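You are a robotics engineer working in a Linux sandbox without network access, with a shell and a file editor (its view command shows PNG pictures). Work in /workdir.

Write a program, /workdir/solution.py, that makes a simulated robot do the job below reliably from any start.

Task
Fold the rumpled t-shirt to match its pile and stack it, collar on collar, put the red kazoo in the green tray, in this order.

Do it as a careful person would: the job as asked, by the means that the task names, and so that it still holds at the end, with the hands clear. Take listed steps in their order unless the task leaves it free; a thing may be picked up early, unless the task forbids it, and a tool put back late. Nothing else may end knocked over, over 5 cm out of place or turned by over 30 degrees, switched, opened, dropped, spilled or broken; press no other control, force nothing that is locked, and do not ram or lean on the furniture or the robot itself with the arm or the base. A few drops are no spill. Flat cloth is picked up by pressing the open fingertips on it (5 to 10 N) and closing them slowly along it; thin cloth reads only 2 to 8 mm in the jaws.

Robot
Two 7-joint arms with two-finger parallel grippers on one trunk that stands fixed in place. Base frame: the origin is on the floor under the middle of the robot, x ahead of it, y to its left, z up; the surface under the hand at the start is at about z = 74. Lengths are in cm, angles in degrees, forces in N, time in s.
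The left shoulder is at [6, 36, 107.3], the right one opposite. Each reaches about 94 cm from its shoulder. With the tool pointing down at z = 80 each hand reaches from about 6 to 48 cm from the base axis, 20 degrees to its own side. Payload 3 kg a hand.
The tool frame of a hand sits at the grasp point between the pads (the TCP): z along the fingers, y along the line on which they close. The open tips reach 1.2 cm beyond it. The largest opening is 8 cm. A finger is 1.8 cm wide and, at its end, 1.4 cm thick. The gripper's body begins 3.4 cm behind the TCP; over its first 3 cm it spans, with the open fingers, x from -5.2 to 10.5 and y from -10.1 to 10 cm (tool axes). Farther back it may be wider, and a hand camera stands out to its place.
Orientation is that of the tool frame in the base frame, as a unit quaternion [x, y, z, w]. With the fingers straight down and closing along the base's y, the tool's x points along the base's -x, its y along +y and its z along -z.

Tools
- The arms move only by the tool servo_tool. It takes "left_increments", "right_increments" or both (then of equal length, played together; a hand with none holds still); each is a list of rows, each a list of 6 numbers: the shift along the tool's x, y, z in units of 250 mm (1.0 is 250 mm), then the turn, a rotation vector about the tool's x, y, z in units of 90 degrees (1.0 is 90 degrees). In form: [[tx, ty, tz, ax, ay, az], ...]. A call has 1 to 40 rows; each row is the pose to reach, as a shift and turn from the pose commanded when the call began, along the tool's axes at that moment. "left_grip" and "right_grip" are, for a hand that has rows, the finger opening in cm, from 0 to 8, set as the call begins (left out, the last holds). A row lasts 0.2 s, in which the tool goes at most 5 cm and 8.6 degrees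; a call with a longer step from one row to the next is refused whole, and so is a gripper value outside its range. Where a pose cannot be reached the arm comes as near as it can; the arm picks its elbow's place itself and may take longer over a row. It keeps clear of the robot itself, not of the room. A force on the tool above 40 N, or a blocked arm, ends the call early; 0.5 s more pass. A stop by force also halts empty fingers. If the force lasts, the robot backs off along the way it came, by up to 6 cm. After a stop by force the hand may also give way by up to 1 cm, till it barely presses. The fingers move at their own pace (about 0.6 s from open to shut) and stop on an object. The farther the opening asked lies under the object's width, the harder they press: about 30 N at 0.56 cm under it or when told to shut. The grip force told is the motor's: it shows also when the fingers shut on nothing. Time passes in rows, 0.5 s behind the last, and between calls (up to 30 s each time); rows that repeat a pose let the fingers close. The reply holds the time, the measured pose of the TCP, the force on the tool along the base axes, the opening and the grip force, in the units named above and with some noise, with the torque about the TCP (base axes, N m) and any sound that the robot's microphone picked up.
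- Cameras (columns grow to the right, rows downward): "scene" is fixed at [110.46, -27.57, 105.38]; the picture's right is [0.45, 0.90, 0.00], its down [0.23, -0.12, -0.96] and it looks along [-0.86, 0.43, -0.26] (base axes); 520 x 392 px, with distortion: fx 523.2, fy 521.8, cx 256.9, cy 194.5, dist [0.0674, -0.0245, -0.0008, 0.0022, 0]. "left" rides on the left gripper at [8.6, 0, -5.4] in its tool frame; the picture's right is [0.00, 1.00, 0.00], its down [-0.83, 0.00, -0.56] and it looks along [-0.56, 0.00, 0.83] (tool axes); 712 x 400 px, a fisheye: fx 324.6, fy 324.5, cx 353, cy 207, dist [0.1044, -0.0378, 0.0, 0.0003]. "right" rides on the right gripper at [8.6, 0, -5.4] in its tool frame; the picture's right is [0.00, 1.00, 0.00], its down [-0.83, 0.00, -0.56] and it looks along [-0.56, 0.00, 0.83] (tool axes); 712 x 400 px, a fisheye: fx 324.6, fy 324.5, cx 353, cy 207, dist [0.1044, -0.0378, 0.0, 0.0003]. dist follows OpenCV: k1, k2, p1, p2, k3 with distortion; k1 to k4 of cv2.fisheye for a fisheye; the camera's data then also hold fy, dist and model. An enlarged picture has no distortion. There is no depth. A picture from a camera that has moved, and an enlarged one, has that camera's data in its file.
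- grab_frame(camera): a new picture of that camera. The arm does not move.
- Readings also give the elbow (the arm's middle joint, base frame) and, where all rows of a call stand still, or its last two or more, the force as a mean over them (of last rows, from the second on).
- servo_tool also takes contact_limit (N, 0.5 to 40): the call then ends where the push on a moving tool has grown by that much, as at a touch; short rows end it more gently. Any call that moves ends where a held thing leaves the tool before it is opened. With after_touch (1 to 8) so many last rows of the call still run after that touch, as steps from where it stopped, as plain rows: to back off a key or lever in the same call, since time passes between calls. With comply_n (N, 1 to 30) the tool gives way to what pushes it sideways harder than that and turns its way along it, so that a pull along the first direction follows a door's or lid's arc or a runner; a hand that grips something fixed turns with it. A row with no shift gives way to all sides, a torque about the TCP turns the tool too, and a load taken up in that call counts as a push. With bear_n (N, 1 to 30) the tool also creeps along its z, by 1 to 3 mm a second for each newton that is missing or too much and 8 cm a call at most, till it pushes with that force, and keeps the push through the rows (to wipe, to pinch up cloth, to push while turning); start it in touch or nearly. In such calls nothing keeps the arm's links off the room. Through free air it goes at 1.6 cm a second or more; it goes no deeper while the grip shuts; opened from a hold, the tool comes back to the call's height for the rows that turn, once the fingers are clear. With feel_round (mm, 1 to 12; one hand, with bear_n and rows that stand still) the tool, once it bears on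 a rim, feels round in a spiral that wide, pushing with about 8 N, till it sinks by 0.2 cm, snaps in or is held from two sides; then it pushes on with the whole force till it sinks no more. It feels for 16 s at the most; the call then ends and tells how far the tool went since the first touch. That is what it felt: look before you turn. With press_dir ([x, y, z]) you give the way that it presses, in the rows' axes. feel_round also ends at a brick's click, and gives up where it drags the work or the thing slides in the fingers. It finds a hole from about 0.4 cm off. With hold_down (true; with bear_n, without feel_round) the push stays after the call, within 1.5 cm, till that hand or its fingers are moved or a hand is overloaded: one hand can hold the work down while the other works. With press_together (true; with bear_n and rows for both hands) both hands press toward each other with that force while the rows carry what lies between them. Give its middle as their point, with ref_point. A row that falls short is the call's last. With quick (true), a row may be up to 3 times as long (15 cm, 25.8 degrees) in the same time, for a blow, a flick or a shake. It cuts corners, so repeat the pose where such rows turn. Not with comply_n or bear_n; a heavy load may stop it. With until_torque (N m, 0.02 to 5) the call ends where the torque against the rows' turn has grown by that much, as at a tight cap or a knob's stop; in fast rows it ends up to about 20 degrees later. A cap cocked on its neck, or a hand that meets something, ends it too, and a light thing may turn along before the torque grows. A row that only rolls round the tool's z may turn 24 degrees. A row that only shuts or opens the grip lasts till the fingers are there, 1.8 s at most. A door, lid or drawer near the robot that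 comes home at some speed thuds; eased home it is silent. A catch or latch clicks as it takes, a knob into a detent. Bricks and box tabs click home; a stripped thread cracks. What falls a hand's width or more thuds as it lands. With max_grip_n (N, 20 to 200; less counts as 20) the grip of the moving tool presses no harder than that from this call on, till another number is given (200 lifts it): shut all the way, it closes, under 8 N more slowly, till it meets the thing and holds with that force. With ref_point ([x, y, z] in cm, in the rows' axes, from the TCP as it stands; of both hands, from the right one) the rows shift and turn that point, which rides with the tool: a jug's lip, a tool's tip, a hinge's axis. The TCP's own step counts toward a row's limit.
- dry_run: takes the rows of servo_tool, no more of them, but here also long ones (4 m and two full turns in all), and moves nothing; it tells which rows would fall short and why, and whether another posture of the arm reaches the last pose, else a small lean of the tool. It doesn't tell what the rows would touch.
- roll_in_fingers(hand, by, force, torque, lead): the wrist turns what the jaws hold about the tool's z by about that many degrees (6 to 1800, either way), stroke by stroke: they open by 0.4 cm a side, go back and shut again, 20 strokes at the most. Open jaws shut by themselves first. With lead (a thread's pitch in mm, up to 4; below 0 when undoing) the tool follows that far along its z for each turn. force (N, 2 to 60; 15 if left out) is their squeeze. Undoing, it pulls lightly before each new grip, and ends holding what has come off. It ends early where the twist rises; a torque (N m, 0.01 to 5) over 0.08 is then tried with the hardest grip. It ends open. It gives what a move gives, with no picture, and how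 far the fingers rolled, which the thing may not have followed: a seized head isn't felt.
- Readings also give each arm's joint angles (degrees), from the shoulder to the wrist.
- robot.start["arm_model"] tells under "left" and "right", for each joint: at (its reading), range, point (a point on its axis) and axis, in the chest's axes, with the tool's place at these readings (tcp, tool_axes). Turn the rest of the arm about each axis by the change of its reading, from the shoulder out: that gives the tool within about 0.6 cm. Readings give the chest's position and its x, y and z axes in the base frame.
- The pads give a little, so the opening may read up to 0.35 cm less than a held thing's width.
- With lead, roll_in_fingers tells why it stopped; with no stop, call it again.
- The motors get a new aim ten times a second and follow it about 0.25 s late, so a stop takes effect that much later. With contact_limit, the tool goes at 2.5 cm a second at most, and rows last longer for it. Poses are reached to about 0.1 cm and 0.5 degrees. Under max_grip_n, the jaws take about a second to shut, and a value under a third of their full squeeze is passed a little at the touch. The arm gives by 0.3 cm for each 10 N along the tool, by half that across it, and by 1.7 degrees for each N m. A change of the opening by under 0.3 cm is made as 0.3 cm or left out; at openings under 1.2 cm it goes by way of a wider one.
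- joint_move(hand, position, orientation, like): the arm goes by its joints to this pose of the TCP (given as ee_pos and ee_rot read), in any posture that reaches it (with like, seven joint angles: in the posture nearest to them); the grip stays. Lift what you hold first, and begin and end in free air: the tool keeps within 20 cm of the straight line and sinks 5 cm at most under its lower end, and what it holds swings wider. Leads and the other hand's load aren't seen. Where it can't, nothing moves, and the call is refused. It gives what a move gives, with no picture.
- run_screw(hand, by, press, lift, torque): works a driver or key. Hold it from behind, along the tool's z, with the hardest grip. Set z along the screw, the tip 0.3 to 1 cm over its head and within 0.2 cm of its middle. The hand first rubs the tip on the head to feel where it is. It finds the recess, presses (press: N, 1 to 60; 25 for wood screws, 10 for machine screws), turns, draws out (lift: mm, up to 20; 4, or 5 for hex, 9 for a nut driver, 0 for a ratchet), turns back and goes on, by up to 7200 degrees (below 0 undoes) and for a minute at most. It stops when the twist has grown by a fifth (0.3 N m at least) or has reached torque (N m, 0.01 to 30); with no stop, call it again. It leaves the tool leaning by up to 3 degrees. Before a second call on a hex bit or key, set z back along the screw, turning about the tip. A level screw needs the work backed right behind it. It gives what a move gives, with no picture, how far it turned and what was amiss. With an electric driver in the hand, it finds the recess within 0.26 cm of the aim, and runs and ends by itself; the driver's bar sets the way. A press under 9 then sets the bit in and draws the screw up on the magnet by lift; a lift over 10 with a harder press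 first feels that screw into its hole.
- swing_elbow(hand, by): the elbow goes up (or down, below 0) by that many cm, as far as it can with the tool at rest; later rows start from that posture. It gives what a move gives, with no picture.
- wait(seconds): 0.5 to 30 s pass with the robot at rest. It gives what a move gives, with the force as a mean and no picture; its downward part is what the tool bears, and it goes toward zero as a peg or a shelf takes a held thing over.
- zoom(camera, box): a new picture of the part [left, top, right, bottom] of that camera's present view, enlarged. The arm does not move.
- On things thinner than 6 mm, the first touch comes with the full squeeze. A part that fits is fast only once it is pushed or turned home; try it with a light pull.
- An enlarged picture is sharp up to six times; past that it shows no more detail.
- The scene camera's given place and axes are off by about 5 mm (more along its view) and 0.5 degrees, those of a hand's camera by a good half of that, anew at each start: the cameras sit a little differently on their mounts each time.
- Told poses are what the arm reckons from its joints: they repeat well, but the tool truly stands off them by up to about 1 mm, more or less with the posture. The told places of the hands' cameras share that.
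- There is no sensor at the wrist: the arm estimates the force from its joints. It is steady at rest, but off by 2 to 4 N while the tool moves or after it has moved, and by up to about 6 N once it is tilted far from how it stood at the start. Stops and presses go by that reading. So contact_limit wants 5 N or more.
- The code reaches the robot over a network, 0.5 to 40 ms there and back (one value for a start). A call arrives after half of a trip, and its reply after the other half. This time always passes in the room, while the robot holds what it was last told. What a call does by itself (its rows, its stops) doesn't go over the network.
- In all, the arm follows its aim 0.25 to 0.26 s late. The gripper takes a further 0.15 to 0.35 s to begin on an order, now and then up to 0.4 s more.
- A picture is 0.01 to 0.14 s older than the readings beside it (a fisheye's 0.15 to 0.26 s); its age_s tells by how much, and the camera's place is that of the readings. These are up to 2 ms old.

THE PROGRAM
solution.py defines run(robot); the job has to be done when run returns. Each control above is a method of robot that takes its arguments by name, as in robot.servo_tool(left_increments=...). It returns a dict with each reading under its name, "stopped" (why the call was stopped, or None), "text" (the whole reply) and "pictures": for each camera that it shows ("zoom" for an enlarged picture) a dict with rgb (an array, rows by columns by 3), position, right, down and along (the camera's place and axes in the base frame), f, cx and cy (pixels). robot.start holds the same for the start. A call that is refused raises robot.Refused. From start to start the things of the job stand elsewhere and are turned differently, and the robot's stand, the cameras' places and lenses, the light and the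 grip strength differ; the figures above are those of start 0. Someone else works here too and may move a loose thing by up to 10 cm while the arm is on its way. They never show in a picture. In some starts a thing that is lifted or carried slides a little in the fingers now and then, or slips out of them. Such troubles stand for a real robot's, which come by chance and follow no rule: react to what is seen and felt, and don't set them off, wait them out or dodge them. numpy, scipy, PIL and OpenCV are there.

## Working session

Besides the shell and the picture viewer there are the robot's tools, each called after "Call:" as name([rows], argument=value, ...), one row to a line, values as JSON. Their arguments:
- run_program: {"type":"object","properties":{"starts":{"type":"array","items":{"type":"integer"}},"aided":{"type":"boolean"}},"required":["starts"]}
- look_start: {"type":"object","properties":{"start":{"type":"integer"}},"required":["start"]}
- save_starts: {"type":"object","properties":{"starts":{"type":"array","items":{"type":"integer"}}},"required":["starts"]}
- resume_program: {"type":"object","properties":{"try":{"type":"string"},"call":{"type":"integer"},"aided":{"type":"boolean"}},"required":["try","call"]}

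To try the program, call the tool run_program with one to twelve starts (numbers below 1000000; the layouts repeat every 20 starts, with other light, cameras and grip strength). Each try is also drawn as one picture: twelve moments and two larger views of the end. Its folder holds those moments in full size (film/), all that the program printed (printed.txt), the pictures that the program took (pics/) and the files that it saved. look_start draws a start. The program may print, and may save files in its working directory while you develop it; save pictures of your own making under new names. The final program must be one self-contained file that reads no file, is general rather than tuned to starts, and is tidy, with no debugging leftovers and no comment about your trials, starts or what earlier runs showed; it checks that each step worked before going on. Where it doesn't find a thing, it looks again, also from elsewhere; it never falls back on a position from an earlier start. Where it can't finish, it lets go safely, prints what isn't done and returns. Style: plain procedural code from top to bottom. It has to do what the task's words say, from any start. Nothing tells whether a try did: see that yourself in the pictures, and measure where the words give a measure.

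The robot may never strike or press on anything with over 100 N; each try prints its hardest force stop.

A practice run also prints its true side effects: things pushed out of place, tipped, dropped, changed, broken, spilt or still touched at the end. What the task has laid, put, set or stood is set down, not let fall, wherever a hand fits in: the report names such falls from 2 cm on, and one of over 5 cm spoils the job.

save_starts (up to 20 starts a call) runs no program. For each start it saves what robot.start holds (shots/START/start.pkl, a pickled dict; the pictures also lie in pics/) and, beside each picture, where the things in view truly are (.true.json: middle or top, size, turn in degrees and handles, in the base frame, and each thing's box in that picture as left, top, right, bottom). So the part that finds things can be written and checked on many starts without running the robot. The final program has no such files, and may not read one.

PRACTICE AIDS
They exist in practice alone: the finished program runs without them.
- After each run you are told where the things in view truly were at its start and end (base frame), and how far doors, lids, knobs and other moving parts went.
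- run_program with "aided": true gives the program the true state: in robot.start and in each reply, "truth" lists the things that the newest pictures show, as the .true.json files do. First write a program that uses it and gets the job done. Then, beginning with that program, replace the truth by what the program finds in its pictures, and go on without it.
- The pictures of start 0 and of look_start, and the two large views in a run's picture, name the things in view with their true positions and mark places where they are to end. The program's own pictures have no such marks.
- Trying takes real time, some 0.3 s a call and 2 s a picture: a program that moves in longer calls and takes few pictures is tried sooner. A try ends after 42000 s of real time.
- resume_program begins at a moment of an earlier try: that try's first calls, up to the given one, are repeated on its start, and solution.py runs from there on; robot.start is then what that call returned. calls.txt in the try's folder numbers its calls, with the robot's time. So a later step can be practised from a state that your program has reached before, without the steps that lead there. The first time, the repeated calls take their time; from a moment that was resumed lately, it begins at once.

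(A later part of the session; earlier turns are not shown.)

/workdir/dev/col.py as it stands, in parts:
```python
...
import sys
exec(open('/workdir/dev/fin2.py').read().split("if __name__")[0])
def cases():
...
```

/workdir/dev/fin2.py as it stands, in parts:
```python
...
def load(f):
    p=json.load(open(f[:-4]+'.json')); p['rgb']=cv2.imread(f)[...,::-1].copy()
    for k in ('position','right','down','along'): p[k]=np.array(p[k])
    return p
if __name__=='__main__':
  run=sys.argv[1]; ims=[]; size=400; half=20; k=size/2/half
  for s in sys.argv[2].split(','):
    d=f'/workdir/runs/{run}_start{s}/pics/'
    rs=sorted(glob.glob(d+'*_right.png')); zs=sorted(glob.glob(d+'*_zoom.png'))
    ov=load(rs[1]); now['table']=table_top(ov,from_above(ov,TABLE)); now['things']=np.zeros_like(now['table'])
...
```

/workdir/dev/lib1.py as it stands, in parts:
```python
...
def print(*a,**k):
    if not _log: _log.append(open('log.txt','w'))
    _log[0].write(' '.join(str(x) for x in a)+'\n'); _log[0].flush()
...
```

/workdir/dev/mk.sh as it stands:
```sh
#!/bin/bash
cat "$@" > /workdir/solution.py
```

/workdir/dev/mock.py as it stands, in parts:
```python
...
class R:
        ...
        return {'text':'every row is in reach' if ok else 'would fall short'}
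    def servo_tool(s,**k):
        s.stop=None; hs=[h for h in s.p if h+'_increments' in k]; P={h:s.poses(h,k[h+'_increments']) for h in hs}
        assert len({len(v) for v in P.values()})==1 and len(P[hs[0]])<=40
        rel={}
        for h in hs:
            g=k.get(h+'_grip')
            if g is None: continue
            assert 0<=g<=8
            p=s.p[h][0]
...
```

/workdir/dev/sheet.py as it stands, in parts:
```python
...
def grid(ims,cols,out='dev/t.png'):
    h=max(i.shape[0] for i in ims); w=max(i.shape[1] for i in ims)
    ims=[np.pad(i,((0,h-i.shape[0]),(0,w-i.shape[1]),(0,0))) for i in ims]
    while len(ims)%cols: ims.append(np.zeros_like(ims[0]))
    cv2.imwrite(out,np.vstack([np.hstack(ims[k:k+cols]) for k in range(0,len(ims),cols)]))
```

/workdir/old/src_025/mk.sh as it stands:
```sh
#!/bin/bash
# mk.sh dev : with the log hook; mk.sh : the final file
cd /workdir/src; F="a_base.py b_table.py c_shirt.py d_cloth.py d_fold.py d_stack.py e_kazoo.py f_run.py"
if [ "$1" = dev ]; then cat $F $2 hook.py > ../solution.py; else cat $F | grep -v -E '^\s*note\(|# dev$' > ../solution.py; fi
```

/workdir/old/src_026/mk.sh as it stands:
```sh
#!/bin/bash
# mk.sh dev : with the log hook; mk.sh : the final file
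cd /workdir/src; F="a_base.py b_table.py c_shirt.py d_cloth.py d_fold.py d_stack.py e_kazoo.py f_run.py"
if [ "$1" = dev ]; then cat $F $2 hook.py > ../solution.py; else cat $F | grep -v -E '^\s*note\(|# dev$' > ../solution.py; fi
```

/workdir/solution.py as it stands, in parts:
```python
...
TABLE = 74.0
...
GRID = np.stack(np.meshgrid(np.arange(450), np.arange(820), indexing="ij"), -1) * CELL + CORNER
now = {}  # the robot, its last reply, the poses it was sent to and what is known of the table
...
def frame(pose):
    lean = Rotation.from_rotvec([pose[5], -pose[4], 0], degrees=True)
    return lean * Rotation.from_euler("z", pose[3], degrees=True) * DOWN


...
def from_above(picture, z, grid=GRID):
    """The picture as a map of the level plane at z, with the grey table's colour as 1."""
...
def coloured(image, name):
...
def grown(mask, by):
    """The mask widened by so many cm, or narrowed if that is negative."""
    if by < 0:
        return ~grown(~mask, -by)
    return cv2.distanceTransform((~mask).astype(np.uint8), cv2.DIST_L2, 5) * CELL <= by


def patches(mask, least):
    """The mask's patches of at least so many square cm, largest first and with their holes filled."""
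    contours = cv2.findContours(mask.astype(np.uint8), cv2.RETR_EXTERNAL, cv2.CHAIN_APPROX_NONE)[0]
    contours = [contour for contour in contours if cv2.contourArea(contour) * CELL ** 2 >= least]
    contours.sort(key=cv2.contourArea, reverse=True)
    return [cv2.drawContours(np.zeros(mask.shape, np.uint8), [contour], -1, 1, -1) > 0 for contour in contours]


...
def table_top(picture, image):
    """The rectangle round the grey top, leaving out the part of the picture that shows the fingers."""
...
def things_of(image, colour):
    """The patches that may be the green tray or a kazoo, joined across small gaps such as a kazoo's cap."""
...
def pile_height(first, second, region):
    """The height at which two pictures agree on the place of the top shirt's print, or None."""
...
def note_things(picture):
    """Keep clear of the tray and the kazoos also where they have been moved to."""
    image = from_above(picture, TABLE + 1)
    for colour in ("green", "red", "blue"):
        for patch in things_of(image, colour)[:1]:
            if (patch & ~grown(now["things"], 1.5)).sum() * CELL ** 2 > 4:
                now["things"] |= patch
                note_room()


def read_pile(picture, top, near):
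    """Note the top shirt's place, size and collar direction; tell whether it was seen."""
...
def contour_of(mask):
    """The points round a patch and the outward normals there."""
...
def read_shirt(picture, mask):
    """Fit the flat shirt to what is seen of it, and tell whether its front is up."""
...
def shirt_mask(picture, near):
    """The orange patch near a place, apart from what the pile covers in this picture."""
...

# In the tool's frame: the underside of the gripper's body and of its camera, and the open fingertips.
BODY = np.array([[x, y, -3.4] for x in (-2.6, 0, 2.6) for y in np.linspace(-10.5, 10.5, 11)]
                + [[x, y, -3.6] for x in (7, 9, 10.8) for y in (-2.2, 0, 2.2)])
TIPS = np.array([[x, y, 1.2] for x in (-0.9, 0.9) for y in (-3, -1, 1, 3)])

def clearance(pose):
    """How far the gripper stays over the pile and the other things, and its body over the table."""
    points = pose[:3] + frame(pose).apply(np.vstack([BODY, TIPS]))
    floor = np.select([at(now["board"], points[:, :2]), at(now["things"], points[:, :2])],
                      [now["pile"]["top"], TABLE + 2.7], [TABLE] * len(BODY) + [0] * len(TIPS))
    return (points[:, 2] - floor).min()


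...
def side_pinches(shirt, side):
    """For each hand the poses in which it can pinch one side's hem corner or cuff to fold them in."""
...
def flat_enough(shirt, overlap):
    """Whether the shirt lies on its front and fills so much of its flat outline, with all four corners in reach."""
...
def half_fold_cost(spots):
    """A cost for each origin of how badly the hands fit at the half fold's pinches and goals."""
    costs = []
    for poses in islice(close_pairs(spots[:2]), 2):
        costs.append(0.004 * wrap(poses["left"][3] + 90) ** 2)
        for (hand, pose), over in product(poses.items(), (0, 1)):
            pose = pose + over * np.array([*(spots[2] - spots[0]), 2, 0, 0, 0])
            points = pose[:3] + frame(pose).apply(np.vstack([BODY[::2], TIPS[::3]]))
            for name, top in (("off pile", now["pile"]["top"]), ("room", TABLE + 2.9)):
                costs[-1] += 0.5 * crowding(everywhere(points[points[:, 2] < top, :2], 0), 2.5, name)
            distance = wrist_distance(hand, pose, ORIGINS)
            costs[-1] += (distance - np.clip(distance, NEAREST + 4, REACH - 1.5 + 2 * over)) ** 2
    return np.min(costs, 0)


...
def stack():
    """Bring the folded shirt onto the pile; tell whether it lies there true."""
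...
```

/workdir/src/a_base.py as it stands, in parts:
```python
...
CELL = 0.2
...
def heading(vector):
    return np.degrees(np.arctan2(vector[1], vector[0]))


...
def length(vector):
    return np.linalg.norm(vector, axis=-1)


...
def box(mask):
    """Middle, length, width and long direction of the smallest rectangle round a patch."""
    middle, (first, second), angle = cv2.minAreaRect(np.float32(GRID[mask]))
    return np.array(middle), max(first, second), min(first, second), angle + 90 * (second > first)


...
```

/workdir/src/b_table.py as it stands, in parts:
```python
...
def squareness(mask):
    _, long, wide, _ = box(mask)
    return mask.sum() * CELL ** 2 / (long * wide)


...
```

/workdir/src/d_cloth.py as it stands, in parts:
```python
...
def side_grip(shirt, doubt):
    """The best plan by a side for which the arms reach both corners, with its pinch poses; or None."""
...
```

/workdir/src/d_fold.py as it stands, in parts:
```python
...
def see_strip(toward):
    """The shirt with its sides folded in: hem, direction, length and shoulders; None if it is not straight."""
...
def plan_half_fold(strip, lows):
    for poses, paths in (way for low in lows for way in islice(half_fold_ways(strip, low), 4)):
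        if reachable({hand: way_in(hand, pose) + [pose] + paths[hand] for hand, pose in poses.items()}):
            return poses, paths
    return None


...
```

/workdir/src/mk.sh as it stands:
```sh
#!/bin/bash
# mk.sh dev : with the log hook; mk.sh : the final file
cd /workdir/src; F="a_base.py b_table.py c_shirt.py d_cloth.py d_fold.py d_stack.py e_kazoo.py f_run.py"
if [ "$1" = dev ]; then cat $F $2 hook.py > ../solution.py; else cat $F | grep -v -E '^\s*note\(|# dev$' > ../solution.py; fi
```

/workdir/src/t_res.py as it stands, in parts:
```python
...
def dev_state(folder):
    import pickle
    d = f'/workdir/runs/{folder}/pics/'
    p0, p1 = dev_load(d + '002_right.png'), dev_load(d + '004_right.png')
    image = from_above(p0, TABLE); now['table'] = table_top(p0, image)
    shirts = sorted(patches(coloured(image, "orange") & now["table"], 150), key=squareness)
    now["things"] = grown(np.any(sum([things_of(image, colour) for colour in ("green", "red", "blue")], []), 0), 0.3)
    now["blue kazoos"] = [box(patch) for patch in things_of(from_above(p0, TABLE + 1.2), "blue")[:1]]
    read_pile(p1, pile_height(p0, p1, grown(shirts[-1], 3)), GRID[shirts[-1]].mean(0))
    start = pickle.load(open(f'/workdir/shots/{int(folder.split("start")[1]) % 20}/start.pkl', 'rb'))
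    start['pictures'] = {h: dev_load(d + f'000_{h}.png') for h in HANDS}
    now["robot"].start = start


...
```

```bash
cd /workdir && src/mk.sh; cmp solution.py old/final_026.py; d=$(ls -dt runs/* | head -1); echo $d; cat $d/log.txt | cut -c1-420
```

```text
runs/027_start407
[1] t124.2 n4 real4 cpu0.8 see_shirt l[40.0,38.0,108.0] e[0.0,-0.0,0.0] F[0.2,0.3,0.3] g8.0/0.1 J[-3,-38,0,153,0,66,-33] E[-7,35,137] r[56.5,-12.0,128.1] e[0.1,0.1,0.0] F[0.4,-0.2,0.6] g8.0/0.1 J[13,13,12,68,4,111,26] E[20,-31,136]  
[2] PIC see_shirt cpu 0.0  PILE []
[3] t126.4 n4 real4 cpu0.1 see_shirt l[40.0,38.1,108.0] e[0.0,0.1,0.0] F[0.8,0.1,-0.8] g8.0/0.1 J[-3,-38,0,153,0,65,-33] E[-7,35,137] r[58.6,-11.3,127.8] e[0.1,0.0,-0.0] F[-0.6,1.0,-0.6] g8.0/0.0 J[14,15,12,67,2,108,26] E[21,-30,136]  
[4] PIC see_shirt cpu 0.0  PILE []
  flat? [0.5 1.  0.7 0.3] overlap 0.95 front False score 154 missing 0 out 0
flat True 0.9532837185011098
  side 1 {'left': [50.0, 9.0, 75.0, -92.0, -0.0, -0.0], 'right': [41.0, -22.0, 75.0, 88.0, 0.0, 0.0]}
[6] t130.4 n12 real30 cpu0.0 pinch<fold_side<fold_sides l[50.6,9.4,75.9] e[0.3,0.1,0.6] F[0.5,2.3,16.3] g3.2/0.3 J[20,31,9,131,-13,19,-52] E[27,27,130] r[40.6,-21.5,75.5] e[-0.1,0.1,0.2] F[-0.6,-0.5,4.5] g3.2/0.2 J[19,20,1,157,-9,3,-59] E[24,-30,134]  
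[7] t131.1 n1 real21 cpu0.0 pinch<fold_side<fold_sides l[50.5,9.4,75.9] e[0.3,0.1,0.4] F[1.8,2.6,12.6] g3.2/0.1 J[20,31,9,131,-13,19,-52] E[27,27,130] r[40.6,-21.5,75.4] e[-0.1,0.1,0.3] F[-1.1,-0.5,5.8] g3.2/0.0 J[19,20,1,157,-9,3,-59] E[24,-30,134]  
[8] t132.6 n3 real46 cpu0.0 nip<pinch<fold_side l[50.5,9.5,76.9] e[0.2,0.3,-0.1] F[1.1,-0.1,0.2] g0.24/26.5 J[21,29,8,132,-13,20,-51] E[27,27,131] r[40.7,-21.5,76.7] e[-0.0,0.1,0.0] F[0.3,0.0,-0.4] g0.32/26.0 J[18,18,3,158,-8,5,-59] E[22,-30,135]  
[9] t135.9 n14 real93 cpu0.0 fold_side<fold_sides l[60.0,8.7,76.7] e[0.0,-0.0,0.0] F[-0.5,0.2,1.0] g0.24/26.3 J[17,39,9,113,-12,29,-57] E[31,27,127] r[66.0,-23.0,76.6] e[-0.1,-0.0,-0.0] F[-0.4,1.2,0.7] g0.32/26.4 J[7,39,5,111,-6,30,-72] E[32,-32,126]  
[10] t137.9 n5 real31 cpu0.0 let_go<fold_side<fold_sides l[63.0,8.6,81.6] e[0.0,0.0,-0.1] F[0.4,0.6,-0.5] g2.44/0.1 J[16,36,10,108,-9,37,-60] E[30,28,128] r[69.0,-23.2,81.6] e[-0.1,0.0,-0.1] F[-0.6,0.7,-0.4] g2.44/0.0 J[6,37,6,106,-6,38,-73] E[31,-32,128]  
[11] t140.0 n8 real5 cpu0.0 see_shirt<fold_sides l[39.9,38.0,107.9] e[-0.1,0.0,-0.1] F[1.6,0.1,0.9] g8.0/0.0 J[-3,-38,-1,153,0,65,-33] E[-7,35,137] r[61.1,-11.2,124.0] e[0.1,0.1,-0.1] F[0.4,1.3,-0.3] g8.0/0.1 J[20,19,3,66,4,106,24] E[23,-29,134]  
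[12] PIC see_shirt<fold_sides cpu 0.0  PILE []
  first crease excess [ 2.1 -0.1] moved [-0.1  0.3]
  side -1 {'left': [78.0, 7.0, 75.0, -94.0, -0.0, -0.0], 'right': [86.0, -23.0, 75.0, 56.0, 11.0, 17.0]}
[14] t143.7 n13 real30 cpu0.0 pinch<fold_side<fold_sides l[77.8,7.1,75.5] e[-0.0,-0.0,0.2] F[0.4,-0.3,4.4] g3.2/0.0 J[16,68,9,57,-10,55,-68] E[37,26,111] r[86.0,-22.9,75.6] e[0.0,-0.0,0.3] F[-0.6,1.7,7.2] g3.2/0.0 J[2,70,10,58,10,40,-59] E[38,-34,111]  
[15] t150.2 n3 real158 cpu0.0 nip<pinch<fold_side l[77.8,7.1,76.8] e[-0.0,-0.0,-0.0] F[0.9,0.9,-1.2] g0.44/25.8 J[16,66,9,59,-10,55,-68] E[37,26,112] r[85.9,-22.8,76.8] e[-0.1,-0.0,-0.1] F[-0.7,2.1,0.7] g0.32/25.7 J[1,68,10,60,10,40,-59] E[38,-34,111]  
[16] t153.5 n14 real73 cpu0.0 fold_side<fold_sides l[67.3,7.1,76.8] e[-0.1,0.0,0.1] F[1.5,0.5,-0.2] g0.44/26.1 J[16,48,10,95,-12,38,-62] E[33,27,122] r[59.5,-22.9,76.8] e[-0.0,0.1,0.1] F[1.4,2.1,1.9] g0.32/25.3 J[15,32,-1,125,1,23,-42] E[29,-30,130]  
[17] t155.4 n5 real37 cpu0.0 let_go<fold_side<fold_sides l[64.2,7.1,81.6] e[-0.1,0.1,-0.0] F[0.9,0.2,0.0] g2.36/0.1 J[16,38,12,104,-11,39,-61] E[30,27,127] r[56.4,-23.0,81.6] e[-0.1,0.0,-0.1] F[0.1,0.6,-1.2] g2.4/0.0 J[15,22,-1,133,0,26,-41] E[25,-31,134]  
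RESULT -92.78944514720455
[18] t157.6 n8 real7 cpu0.0 see_shirt l[39.9,38.0,107.9] e[-0.1,0.0,-0.1] F[0.9,0.3,0.1] g8.0/0.2 J[-3,-38,0,153,0,65,-33] E[-7,35,137] r[59.7,-11.3,126.9] e[0.1,0.0,-0.0] F[0.7,0.7,-0.3] g8.0/0.0 J[22,11,3,74,1,99,25] E[19,-30,137]  
[19] PIC see_shirt cpu 0.0  PILE []
```

```bash
cd /workdir && cmp solution.py old/final_026.py && cat > dev/pp.py <<'EOF'
"""pp.py run start pics: planned first-fold pinches drawn on the run's pictures"""
import sys
exec(open('/workdir/dev/fin2.py').read().split("if __name__")[0])
run,s,pics=sys.argv[1:4]; d=f'/workdir/runs/{run}_start{s}/pics/'
p0,p1=load(d+'002_right.png'),load(d+'004_right.png')
image=from_above(p0,TABLE); now['table']=table_top(p0,image)
shirts=sorted(patches(coloured(image,"orange")&now["table"],150),key=squareness)
now["things"]=grown(np.any(sum([things_of(image,c) for c in ("green","red","blue")],[]),0),0.3)
read_pile(p1,pile_height(p0,p1,grown(shirts[-1],3)),GRID[shirts[-1]].mean(0))
ims=[]; size=500; half=13; k=size/2/half
for f in sorted(glob.glob(d+'*_zoom.png')):
    n=f.split('/')[-1][:3]; pic=load(f)
    if int(n)>int(pics.split(',')[-1]): break
    note_things(pic)
    if n not in pics.split(','): continue
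    shirt=read_shirt(pic,shirt_mask(pic,np.array([58,-12])))
    first=1 if shirt['fit'][0,0]<0 else -1
    opts=side_pinches(shirt,first); print(n,'flat',flat_enough(shirt,0.93),round(shirt['overlap'],3),{h:[(p.round(1).tolist(),round(clearance(p),1)) for p in v] for h,v in opts.items()})
    c=np.array([48,10.]); g=c+half-np.stack(np.meshgrid(*[np.arange(size)/k]*2,indexing='ij'),-1)
    im=np.clip(from_above(pic,76.3,g)[...,::-1]*150,0,255).astype(np.uint8).copy()
    px=lambda p:np.round((c+half-np.array(p))[...,::-1]*k).astype(np.int32)
    for pt in patches(now['things'],1): cv2.polylines(im,[px(contour_of(pt)[0])],True,(0,255,255),1)
    for p in opts['left'][:1]:
        for sg in (1,-1):
            q=p[:3]+frame(p).apply([[x,sg*y,1.2] for x,y in ((-.9,1.6),(.9,1.6),(.9,3),(-.9,3))]); cv2.polylines(im,[px(q[:,:2])],True,(255,255,255),1)
    cv2.putText(im,n,(3,14),0,0.5,(255,255,0),1); ims.append(im)
grid(ims,4)
EOF
python dev/pp.py 026 407 054,069,075,089,095,109,117,130
```

```text
054 flat False 0.954 {'left': [([50.1, 6.8, 75.3, -87.3, 0.0, -0.0], np.float64(2.0)), ([50.1, 6.8, 75.3, -87.3, -0.5, 10.0], np.float64(2.4)), ([50.1, 6.8, 75.4, -87.3, -0.9, 20.0], np.float64(2.8))], 'right': [([42.9, -24.0, 75.3, 92.7, -0.0, 0.0], np.float64(4.7)), ([42.9, -24.0, 75.3, 92.7, -0.5, 10.0], np.float64(3.0)), ([42.9, -24.0, 75.3, 92.7, 0.5, -10.0], np.float64(4.2))]}
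069 flat True 0.954 {'left': [([50.3, 9.2, 75.3, -91.7, -0.0, -0.0], np.float64(2.0)), ([50.3, 9.2, 75.3, -91.7, 0.3, 10.0], np.float64(2.0)), ([50.3, 9.2, 75.3, -76.7, 0.0, -0.0], np.float64(2.0))], 'right': [([40.7, -21.6, 75.3, 88.3, 0.0, 0.0], np.float64(4.7)), ([40.7, -21.6, 75.3, 88.3, 0.3, 10.0], np.float64(3.0)), ([40.7, -21.6, 75.3, 88.3, -0.3, -10.0], np.float64(4.2))]}
075 flat True 0.954 {'left': [([50.3, 9.2, 75.3, -91.7, -0.0, -0.0], np.float64(2.0)), ([50.3, 9.2, 75.3, -91.7, 0.3, 10.0], np.float64(2.0)), ([50.3, 9.2, 75.3, -76.7, 0.0, -0.0], np.float64(2.0))], 'right': [([40.7, -21.6, 75.3, 88.3, 0.0, 0.0], np.float64(4.7)), ([40.7, -21.6, 75.3, 88.3, 0.3, 10.0], np.float64(3.0)), ([40.7, -21.6, 75.3, 88.3, -0.3, -10.0], np.float64(4.2))]}
089 flat False 0.95 {'left': [([51.1, 9.8, 75.3, -93.5, -0.0, -0.0], np.float64(2.0)), ([51.1, 9.8, 75.3, -93.5, 0.6, 10.0], np.float64(1.5)), ([51.1, 9.8, 75.3, -78.5, 0.0, -0.0], np.float64(2.0))], 'right': [([41.5, -20.0, 75.3, 86.5, 0.0, 0.0], np.float64(4.7)), ([41.5, -20.0, 75.3, 86.5, 0.6, 10.0], np.float64(3.0)), ([41.5, -20.0, 75.3, 86.5, -0.6, -10.0], np.float64(4.2))]}
095 flat False 0.951 {'left': [([52.4, 9.8, 75.3, -43.5, 0.0, -0.0], np.float64(2.0)), ([52.4, 9.8, 75.3, -143.5, -0.0, -0.0], np.float64(2.0)), ([52.4, 9.8, 75.3, 36.5, 0.0, 0.0], np.float64(2.0))], 'right': [([41.5, -20.1, 75.3, 86.5, 0.0, 0.0], np.float64(4.7)), ([41.5, -20.1, 75.3, 86.5, 0.6, 10.0], np.float64(3.0)), ([41.5, -20.1, 75.3, 86.5, -0.6, -10.0], np.float64(4.2))]}
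109 flat True 0.948 {'left': [([42.8, 1.9, 75.3, -75.9, 0.0, -0.0], np.float64(2.2)), ([42.8, 1.9, 75.3, -75.9, -2.4, 9.7], np.float64(3.4)), ([42.8, 1.9, 75.4, -75.9, -4.9, 19.4], np.float64(3.7))], 'right': [([41.1, -25.9, 75.3, 104.1, -0.0, 0.0], np.float64(4.7)), ([41.1, -25.9, 75.3, 104.1, -2.4, 9.7], np.float64(3.0)), ([41.1, -25.9, 75.3, 104.1, 2.4, -9.7], np.float64(4.2))]}
117 flat True 0.953 {'left': [([41.4, 1.7, 75.3, -76.1, 0.0, -0.0], np.float64(2.2)), ([41.4, 1.7, 75.3, -76.1, -2.4, 9.7], np.float64(3.4)), ([41.4, 1.7, 75.3, -91.1, -0.0, -0.0], np.float64(2.2))], 'right': [([40.7, -25.7, 75.3, 103.9, -0.0, 0.0], np.float64(4.7)), ([40.7, -25.7, 75.3, 103.9, -2.4, 9.7], np.float64(3.0)), ([40.7, -25.7, 75.3, 103.9, 2.4, -9.7], np.float64(4.2))]}
130 flat True 0.943 {'left': [([43.1, 2.0, 75.3, -77.4, 0.0, -0.0], np.float64(2.2)), ([43.1, 2.0, 75.3, -77.4, -2.2, 9.8], np.float64(3.4)), ([43.1, 2.0, 75.4, -77.4, -4.4, 19.5], np.float64(3.7))], 'right': [([40.9, -24.2, 75.3, 102.6, -0.0, 0.0], np.float64(4.7)), ([40.9, -24.2, 75.3, 102.6, -2.2, 9.8], np.float64(3.0)), ([40.9, -24.2, 75.3, 102.6, 2.2, -9.8], np.float64(4.2))]}
```

View /workdir/dev/t.png

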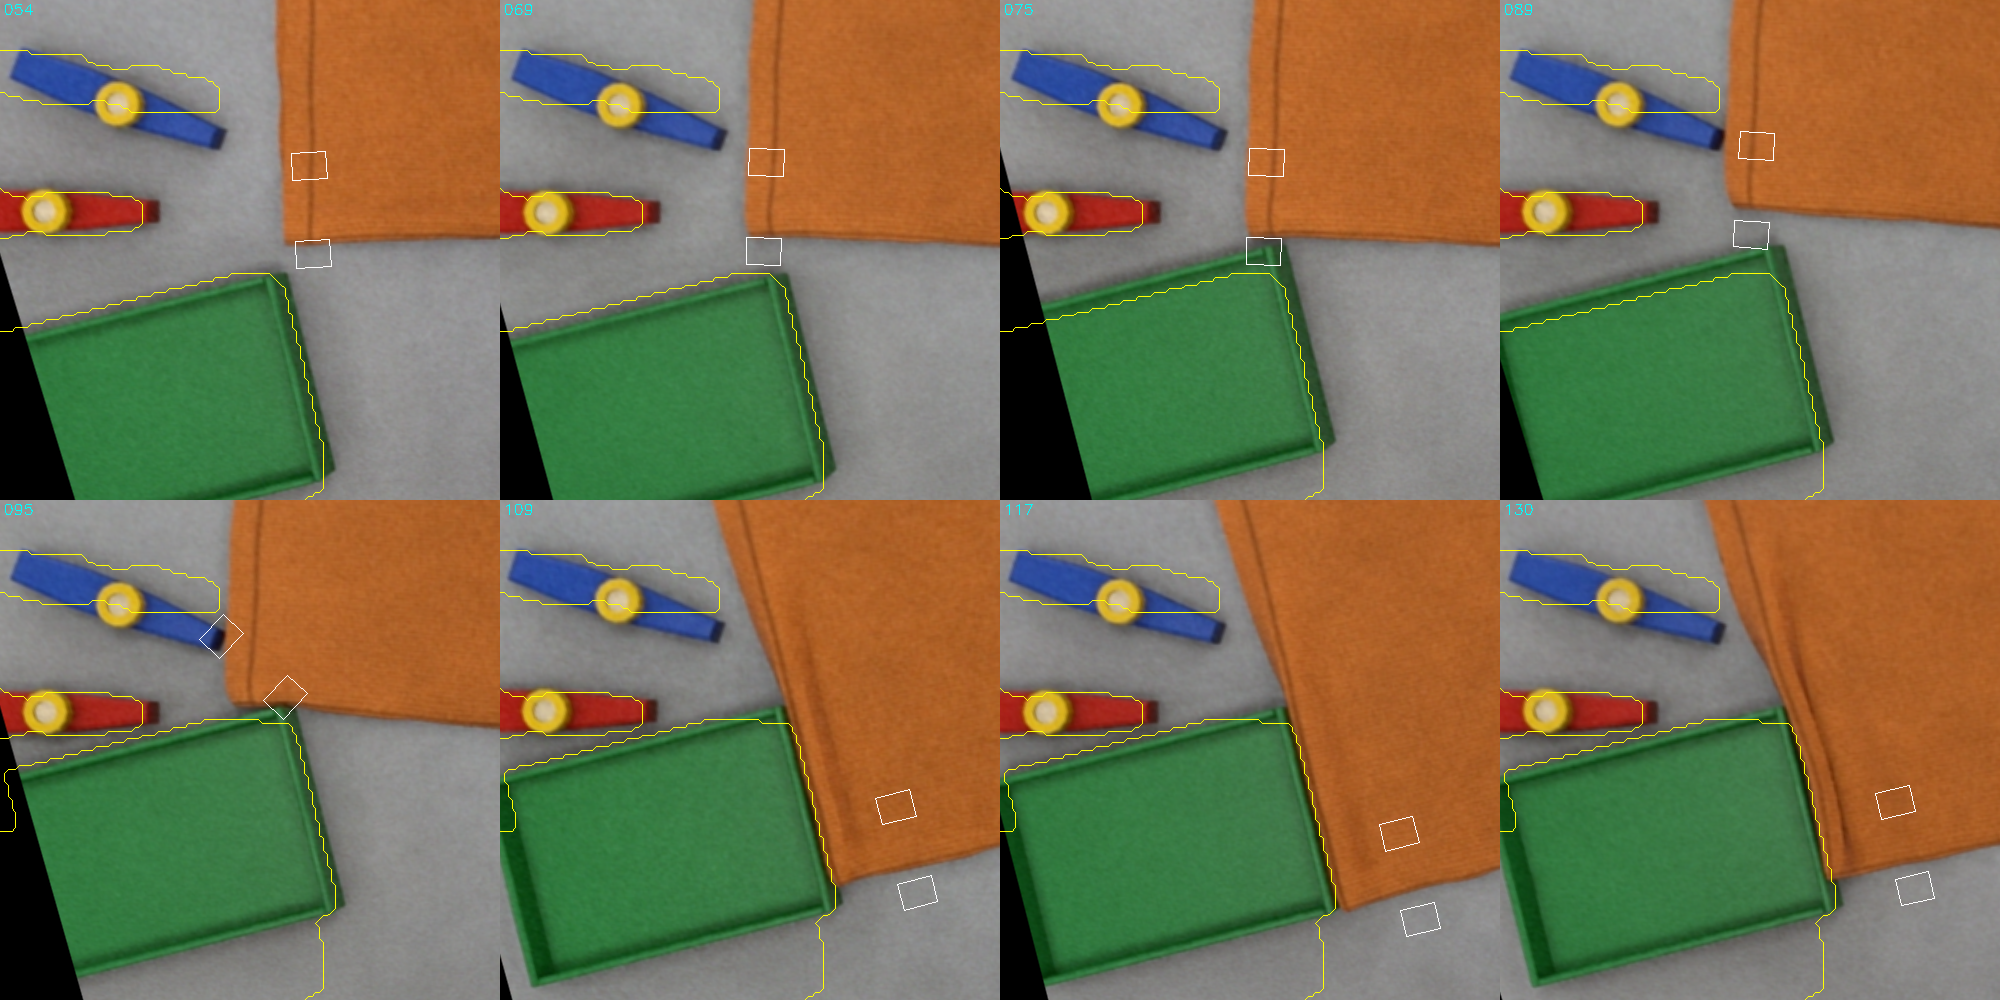

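```bash
cd /workdir && cat > dev/pm.py <<'EOF'
"""pm.py run start cx cy half z: one fixed top view from each of the run's zoom pictures"""
import sys
exec(open('/workdir/dev/fin2.py').read().split("if __name__")[0])
run,s=sys.argv[1:3]; cx,cy,half,z=map(float,sys.argv[3:7]); d=f'/workdir/runs/{run}_start{s}/pics/'
ims=[]; size=330; k=size/2/half; c=np.array([cx,cy]); g=c+half-np.stack(np.meshgrid(*[np.arange(size)/k]*2,indexing='ij'),-1)
for f in sorted(glob.glob(d+'*_zoom.png')+glob.glob(d+'*_right.png'))[1:]:
    im=np.clip(from_above(load(f),z,g)[...,::-1]*150,0,255).astype(np.uint8).copy()
    for t in range(0,size,33): im[t,::3]=(255,255,0); im[::3,t]=(255,255,0)
    cv2.putText(im,f.split('/')[-1][:3],(3,14),0,0.5,(255,255,255),1); ims.append(im)
grid(ims,5)
EOF
python dev/pm.py 026 409 46 -25 20 74.8; cat runs/026_start409/calls.txt | tr '\n' ';' | sed 's/servo_tool/S/g'
```

```text
1 2.0 s S;2 2.0 s grab_frame;3 4.4 s S;4 4.4 s grab_frame;5 6.9 s S;6 6.9 s zoom;7 7.5 s dry_run;8 10.8 s S;9 13.6 s S;10 19.4 s S;11 21.1 s S;12 21.1 s grab_frame;13 21.2 s dry_run;14 23.6 s S;15 30.0 s S;16 34.1 s S;17 36.7 s S;18 40.8 s S;19 42.7 s S;20 45.0 s S;21 45.0 s zoom;22 46.5 s dry_run;23 49.6 s S;24 50.4 s S;25 56.3 s S;26 60.0 s S;27 62.5 s S;28 67.2 s S;29 69.3 s S;30 71.8 s S;31 71.9 s zoom;32 74.2 s dry_run;33 77.7 s S;34 78.5 s S;35 84.4 s S;36 87.8 s S;37 90.5 s S;38 94.4 s S;39 96.5 s S;40 99.1 s S;41 99.1 s zoom;42 101.1 s dry_run;43 104.5 s S;44 110.4 s S;45 115.1 s S;46 117.6 s S;47 122.5 s S;48 124.8 s S;49 128.0 s S;50 128.0 s zoom;51 128.6 s dry_run;52 131.7 s S;53 132.4 s S;54 138.3 s S;55 141.7 s S;56 143.6 s S;57 145.7 s S;58 145.7 s zoom;59 146.0 s dry_run;60 149.2 s S;61 149.9 s S;62 152.8 s S;63 156.2 s S;64 162.5 s S;65 164.7 s S;66 164.7 s zoom;67 164.9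 s dry_run;68 169.4 s S;69 171.1 s S;70 175.9 s S;71 178.1 s S;72 179.2 s S;73 182.9 s S;74 182.9 s zoom;75 183.2 s dry_run;76 187.7 s S;77 189.4 s S;78 195.3 s S;79 199.5 s S;80 202.4 s S;81 203.5 s S;82 207.2 s S;83 207.2 s grab_frame;84 210.6 s S;85 210.7 s zoom;86 211.0 s dry_run;87 213.8 s S;88 215.9 s S;89 221.2 s S;90 223.4 s S;91 225.1 s S;92 225.1 s zoom;93 227.0 s S;94 228.7 s S;95 228.8 s grab_frame;96 231.2 s S;97 231.3 s grab_frame;98 232.6 s S;99 235.5 s S;100 238.2 s S;101 239.5 s S;102 241.4 s S;103 244.4 s S;104 246.3 s S;105 248.2 s S;106 248.2 s grab_frame;107 250.2 s S;108 250.2 s grab_frame;109 253.0 s S;
```

View /workdir/dev/t.png

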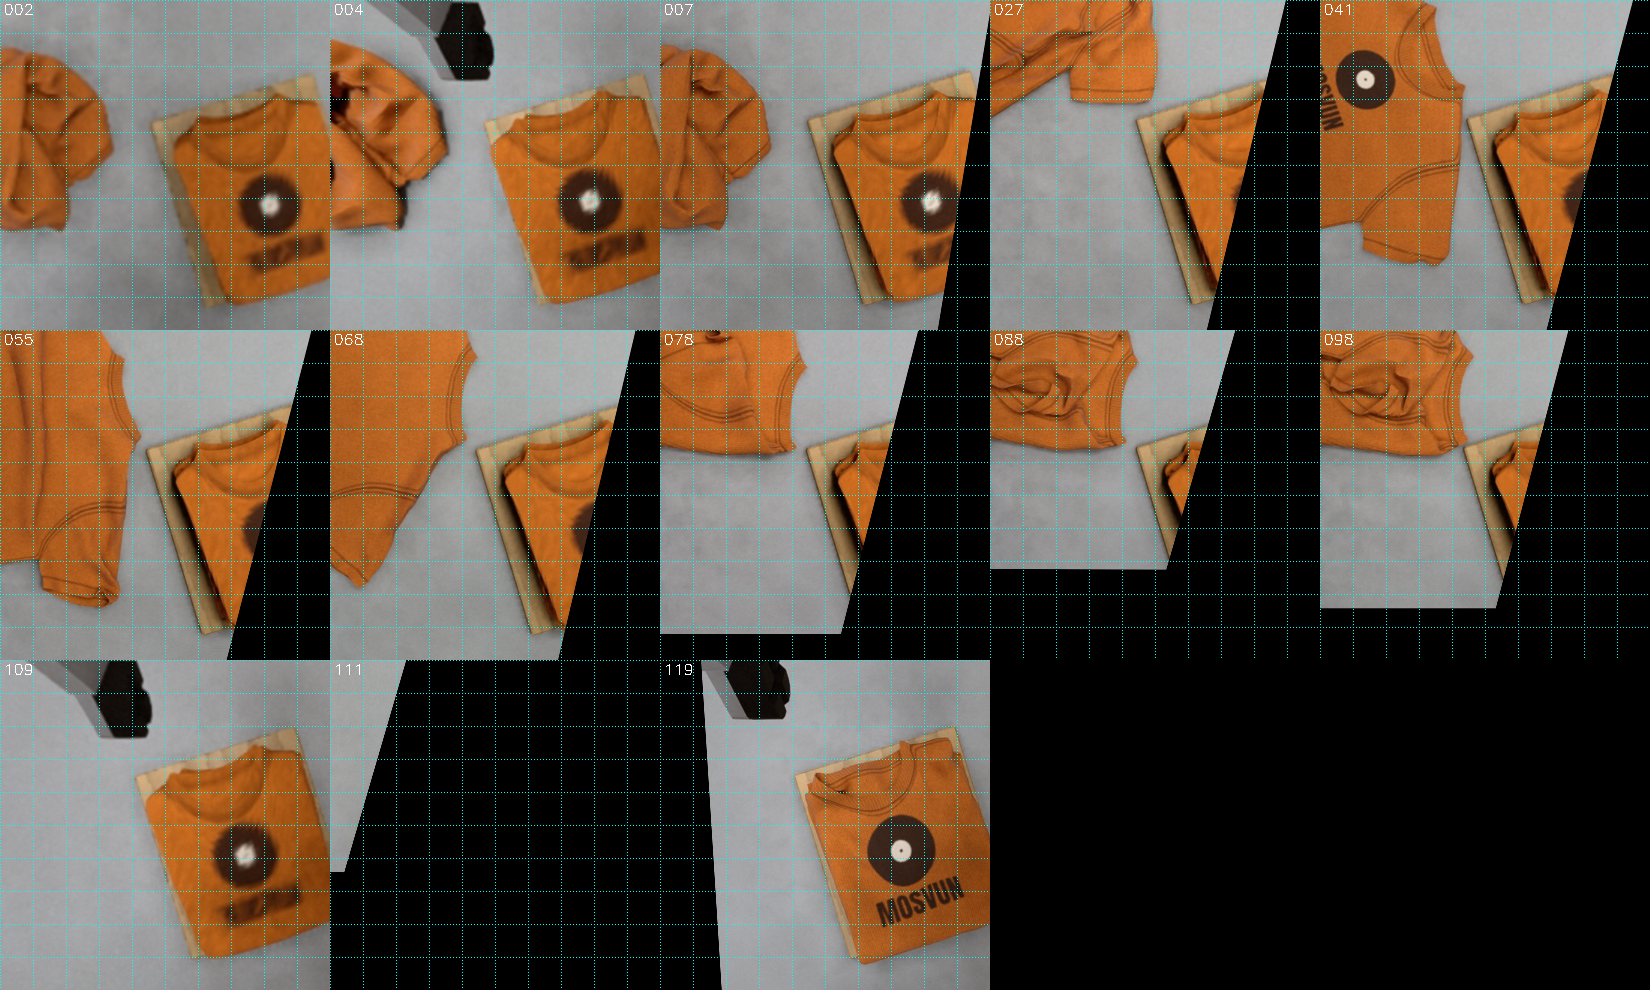

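```bash
cd /workdir && cat > dev/fm.py <<'EOF'
"""fm.py: replay pinch planning on all runs' zoom pictures with two finger outlines"""
import sys,os
exec(open('/workdir/dev/fin2.py').read().split("if __name__")[0])
from multiprocessing import Pool
cv2.setNumThreads(1)
OLD=np.array([[x, y, 1.2] for x in (-0.9, 0.9) for y in (-3, -1, 1, 3)])
NEW=np.array([[x, y, 1.2] for x in (-1.3, 1.3) for y in np.linspace(-4.5, 4.5, 7)])
reachable=lambda paths:True
def one(d):
    global TIPS, see_shirt
    out=[]; d+='/pics/'; rs=sorted(glob.glob(d+'*_right.png'))
    p0,p1=load(rs[1]),load(rs[2]); image=from_above(p0,TABLE); now['table']=table_top(p0,image)
    shirts=sorted(patches(coloured(image,"orange")&now["table"],150),key=squareness)
    now["things"]=grown(np.any(sum([things_of(image,c) for c in ("green","red","blue")],[]),0),0.3)
    read_pile(p1,pile_height(p0,p1,grown(shirts[-1],3)),GRID[shirts[-1]].mean(0))
    toward=None
    for f in sorted(glob.glob(d+'*_zoom.png'))[1:-1]:
        n=f.split('/')[-1][:3]; pic=load(f); note_things(pic)
        mask=shirt_mask(pic,pic['position'][:2]+[3,0])
        if mask is None: continue
        area=mask.sum()*CELL**2; _,lo,wi,a=box(mask); tag=d.split('/')[-3][4:]+':'+n
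        if 37<lo<46 and wi<24 and toward is not None and squareness(mask)>0.75:
            see_shirt=lambda *a:(pic,mask); st=see_strip(toward)
            if st is None: continue
            toward=st['angle']; r=[]
            for TIPS in (OLD,NEW):
                p=plan_half_fold(st,(3.4,4.1)); r.append(None if p is None else (round(p[0]['left'][3]),round(length(p[0]['left'][4:])),round(p[1]['left'][-1][2]-74,1)))
            out.append((tag,'strip',r[0]!=r[1],r))
        elif area>500:
            sh=read_shirt(pic,mask); r=[]
            for TIPS in (OLD,NEW):
                if flat_enough(sh,0.92):
                    toward=heading(sh['fit'][1]); r.append(('flat',[round(v[0][3]) for s in (1,-1) for v in side_pinches(sh,s).values()]))
                else:
                    g=side_grip(sh,48); r.append(None if g is None else ('side',[round(v[3]) for v in g[1].values()]))
            out.append((tag,r[0][0] if r[0] else 'none',r[0]!=r[1],r))
    return out
if __name__=='__main__':
    ds=sorted(glob.glob('/workdir/runs/02[356]_start*'))
    res=sum(Pool(os.cpu_count()).map(one,ds,1),[])
    for kind in ('flat','side','strip'):
        rs=[r for r in res if r[1]==kind]; print(kind,len(rs),'changed',sum(r[2] for r in rs))
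        for r in rs:
            if r[2]: print('   ',r[0],r[3])
EOF
nproc; time python dev/fm.py
```

```text
2
flat 95 changed 12
    start209:097 [('flat', [-101, 79, -101, 79]), ('flat', [-86, 79, -101, 79])]
    start209:103 [('flat', [-101, 79, -101, 79]), ('flat', [-86, 79, -101, 79])]
    start209:115 [('flat', [-102, 78, -102, 78]), ('flat', [-87, 78, -102, 78])]
    start209:127 [('flat', [-101, 79, -101, 79]), ('flat', [-86, 79, -101, 79])]
    start209:228 [('flat', [-98, 82, -98, 67]), ('flat', [-83, 82, -98, 67])]
    start209:231 [('flat', [-97, 83, -97, 68]), ('flat', [-82, 83, -97, 68])]
    start209:367 [('flat', [-99, 81, -99, 81]), ('flat', [-84, 81, -99, 81])]
    start309:234 [('flat', [-96, 84, -96, 69]), ('flat', [-81, 84, -96, 69])]
    start309:236 [('flat', [-96, 84, -96, 69]), ('flat', [-81, 84, -96, 69])]
    start407:067 [('flat', [-92, 88, -92, 38]), ('flat', [-42, 88, -92, 38])]
    start407:069 [('flat', [-92, 88, -92, 38]), ('flat', [-42, 88, -92, 38])]
    start407:075 [('flat', [-92, 88, -92, 38]), ('flat', [-42, 88, -92, 38])]
side 174 changed 5
    start209:027 [('side', [108, -72]), ('side', [58, -72])]
    start209:343 [('side', [45, -135]), ('side', [45, -120])]
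    start209:345 [('side', [44, -136]), ('side', [44, -121])]
    start409:027 [('side', [105, -75]), ('side', [55, -75])]
    start413:083 [('side', [125, -55]), ('side', [125, -25])]
strip 79 changed 2
    start409:088 [(-19, 8, np.float64(3.4)), None]
    start409:098 [(-19, 8, np.float64(3.4)), None]
real	6m56.995s
user	12m23.145s
sys	0m18.408s
```

```bash
cd /workdir && cat > dev/nt.py <<'EOF'
import sys,os
exec(open('/workdir/dev/fin2.py').read().split("if __name__")[0])
from multiprocessing import Pool
cv2.setNumThreads(1)
SET=((1.5,4),(1.0,1.5),(0.8,1.0))
def one(d):
    d+='/pics/'; rs=sorted(glob.glob(d+'*_right.png'))
    p0=load(rs[1]); image=from_above(p0,TABLE); now['table']=table_top(p0,image)
    base=grown(np.any(sum([things_of(image,c) for c in ("green","red","blue")],[]),0),0.3)
    T=[base.copy() for _ in SET]; log=[[] for _ in SET]
    for f in sorted(glob.glob(d+'*_zoom.png'))[:-1]:
        im=from_above(load(f),TABLE+1)
        for c in ("green","red","blue"):
            for patch in things_of(im,c)[:1]:
                for t,l,(m,a) in zip(T,log,SET):
                    if (patch&~grown(t,m)).sum()*CELL**2>a: t|=patch; l.append(f.split('/')[-1][:3]+c[0])
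    return d.split('/')[-3],[(round((t.sum()-base.sum())*CELL**2),' '.join(l)) for t,l in zip(T,log)]
if __name__=='__main__':
    for r in Pool(2).map(one,sorted(glob.glob('/workdir/runs/02[56]_start*')),1): print(*r)
EOF
time python dev/nt.py
```

```text
025_start300 [(0, ''), (0, ''), (0, '')]
025_start302 [(0, ''), (0, ''), (0, '')]
025_start304 [(0, ''), (0, ''), (0, '')]
025_start305 [(0, ''), (0, ''), (0, '')]
025_start307 [(17, '078b'), (17, '078b'), (17, '078b')]
025_start308 [(0, ''), (0, ''), (0, '')]
025_start309 [(0, ''), (8, '244r'), (8, '244r')]
025_start310 [(13, '082r'), (13, '082r'), (13, '082r')]
025_start312 [(14, '124b'), (14, '124b'), (14, '124b')]
025_start314 [(0, ''), (0, ''), (0, '')]
025_start315 [(0, ''), (0, ''), (0, '')]
025_start319 [(0, ''), (0, ''), (0, '')]
026_start401 [(0, ''), (0, ''), (0, '')]
026_start403 [(0, ''), (0, ''), (0, '')]
026_start406 [(0, ''), (0, ''), (0, '')]
026_start407 [(56, '095g'), (73, '051b 075g 095g 109g'), (73, '051b 075g 095g 109g')]
026_start408 [(0, ''), (0, ''), (0, '')]
026_start409 [(0, ''), (0, ''), (0, '')]
026_start411 [(0, ''), (0, ''), (0, '')]
026_start412 [(0, ''), (0, ''), (0, '')]
026_start413 [(0, ''), (0, ''), (0, '')]
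026_start416 [(0, ''), (0, ''), (0, '')]
026_start417 [(0, ''), (0, ''), (0, '')]
026_start418 [(0, ''), (0, ''), (0, '')]
real	0m37.629s
user	1m6.943s
sys	0m3.777s
```

```bash
cd /workdir && python - <<'EOF'
def sub(f,a,b):
    s=open(f).read(); assert s.count(a)==1,(f,a,s.count(a)); open(f,'w').write(s.replace(a,b))
import glob
def anysub(a,b):
    fs=[f for f in glob.glob('src/[a-f]_*.py') if a in open(f).read()]; assert len(fs)==1,(a,fs); sub(fs[0],a,b)
anysub("TIPS = np.array([[x, y, 1.2] for x in (-0.9, 0.9) for y in (-3, -1, 1, 3)])",
       "TIPS = np.array([[x, y, 1.2] for x in (-1.3, 1.3) for y in np.linspace(-4.5, 4.5, 7)])")
anysub("# In the tool's frame: the underside of the gripper's body and of its camera, and the open fingertips.",
       "# In the tool's frame: the underside of the gripper's body and camera, and the open fingers with room to spare.")
anysub('grown(now["things"], 1.5)).sum() * CELL ** 2 > 4:','grown(now["things"], 1.0)).sum() * CELL ** 2 > 1.5:')
anysub("np.vstack([BODY[::2], TIPS[::3]])","np.vstack([BODY[::2], TIPS[::6]])")
EOF
src/mk.sh && diff old/final_026.py solution.py; awk 'length>120' solution.py | wc -l; python -m py_compile solution.py && for s in 0 9; do timeout 270 python dev/mock.py $s 2>&1 | tail -4; done; cp solution.py old/final_028.py; rm -rf old/src_028; cp -r src old/src_028
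```

```text
410c410
<             if (patch & ~grown(now["things"], 1.5)).sum() * CELL ** 2 > 4:
---
>             if (patch & ~grown(now["things"], 1.0)).sum() * CELL ** 2 > 1.5:
623c623
< # In the tool's frame: the underside of the gripper's body and of its camera, and the open fingertips.
---
> # In the tool's frame: the underside of the gripper's body and camera, and the open fingers with room to spare.
626c626
< TIPS = np.array([[x, y, 1.2] for x in (-0.9, 0.9) for y in (-3, -1, 1, 3)])
---
> TIPS = np.array([[x, y, 1.2] for x in (-1.3, 1.3) for y in np.linspace(-4.5, 4.5, 7)])
1082c1082
<             points = pose[:3] + frame(pose).apply(np.vstack([BODY[::2], TIPS[::3]]))
---
>             points = pose[:3] + frame(pose).apply(np.vstack([BODY[::2], TIPS[::6]]))
0
FOLD [ 37.3 -15.8] [71.1  6.1]
DRAG True [ 51.8 -48.3] [51.6, -49.2]
kazoo at [36.9 21.5 76.1] 92 tray {'name': 'green tray', 'centre': [36.9, 21.5, 75.2], 'size': [16.0, 11.0, 2.5], 'yaw': -88.0, 'tilt': 0, 'foot_top_z': [74.0, 76.5]}
T 156.1 pics 17
FOLD [68.2 11.9] [31.9 -5.1]
DRAG True [ 42.5 -35.8] [42.3, -36.2]
kazoo at [32.  22.8 76.1] 109 tray {'name': 'green tray', 'centre': [32.0, 22.8, 75.2], 'size': [16.0, 11.0, 2.5], 'yaw': -71.0, 'tilt': 0, 'foot_top_z': [74.0, 76.5]}
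T 145.5 pics 19
```

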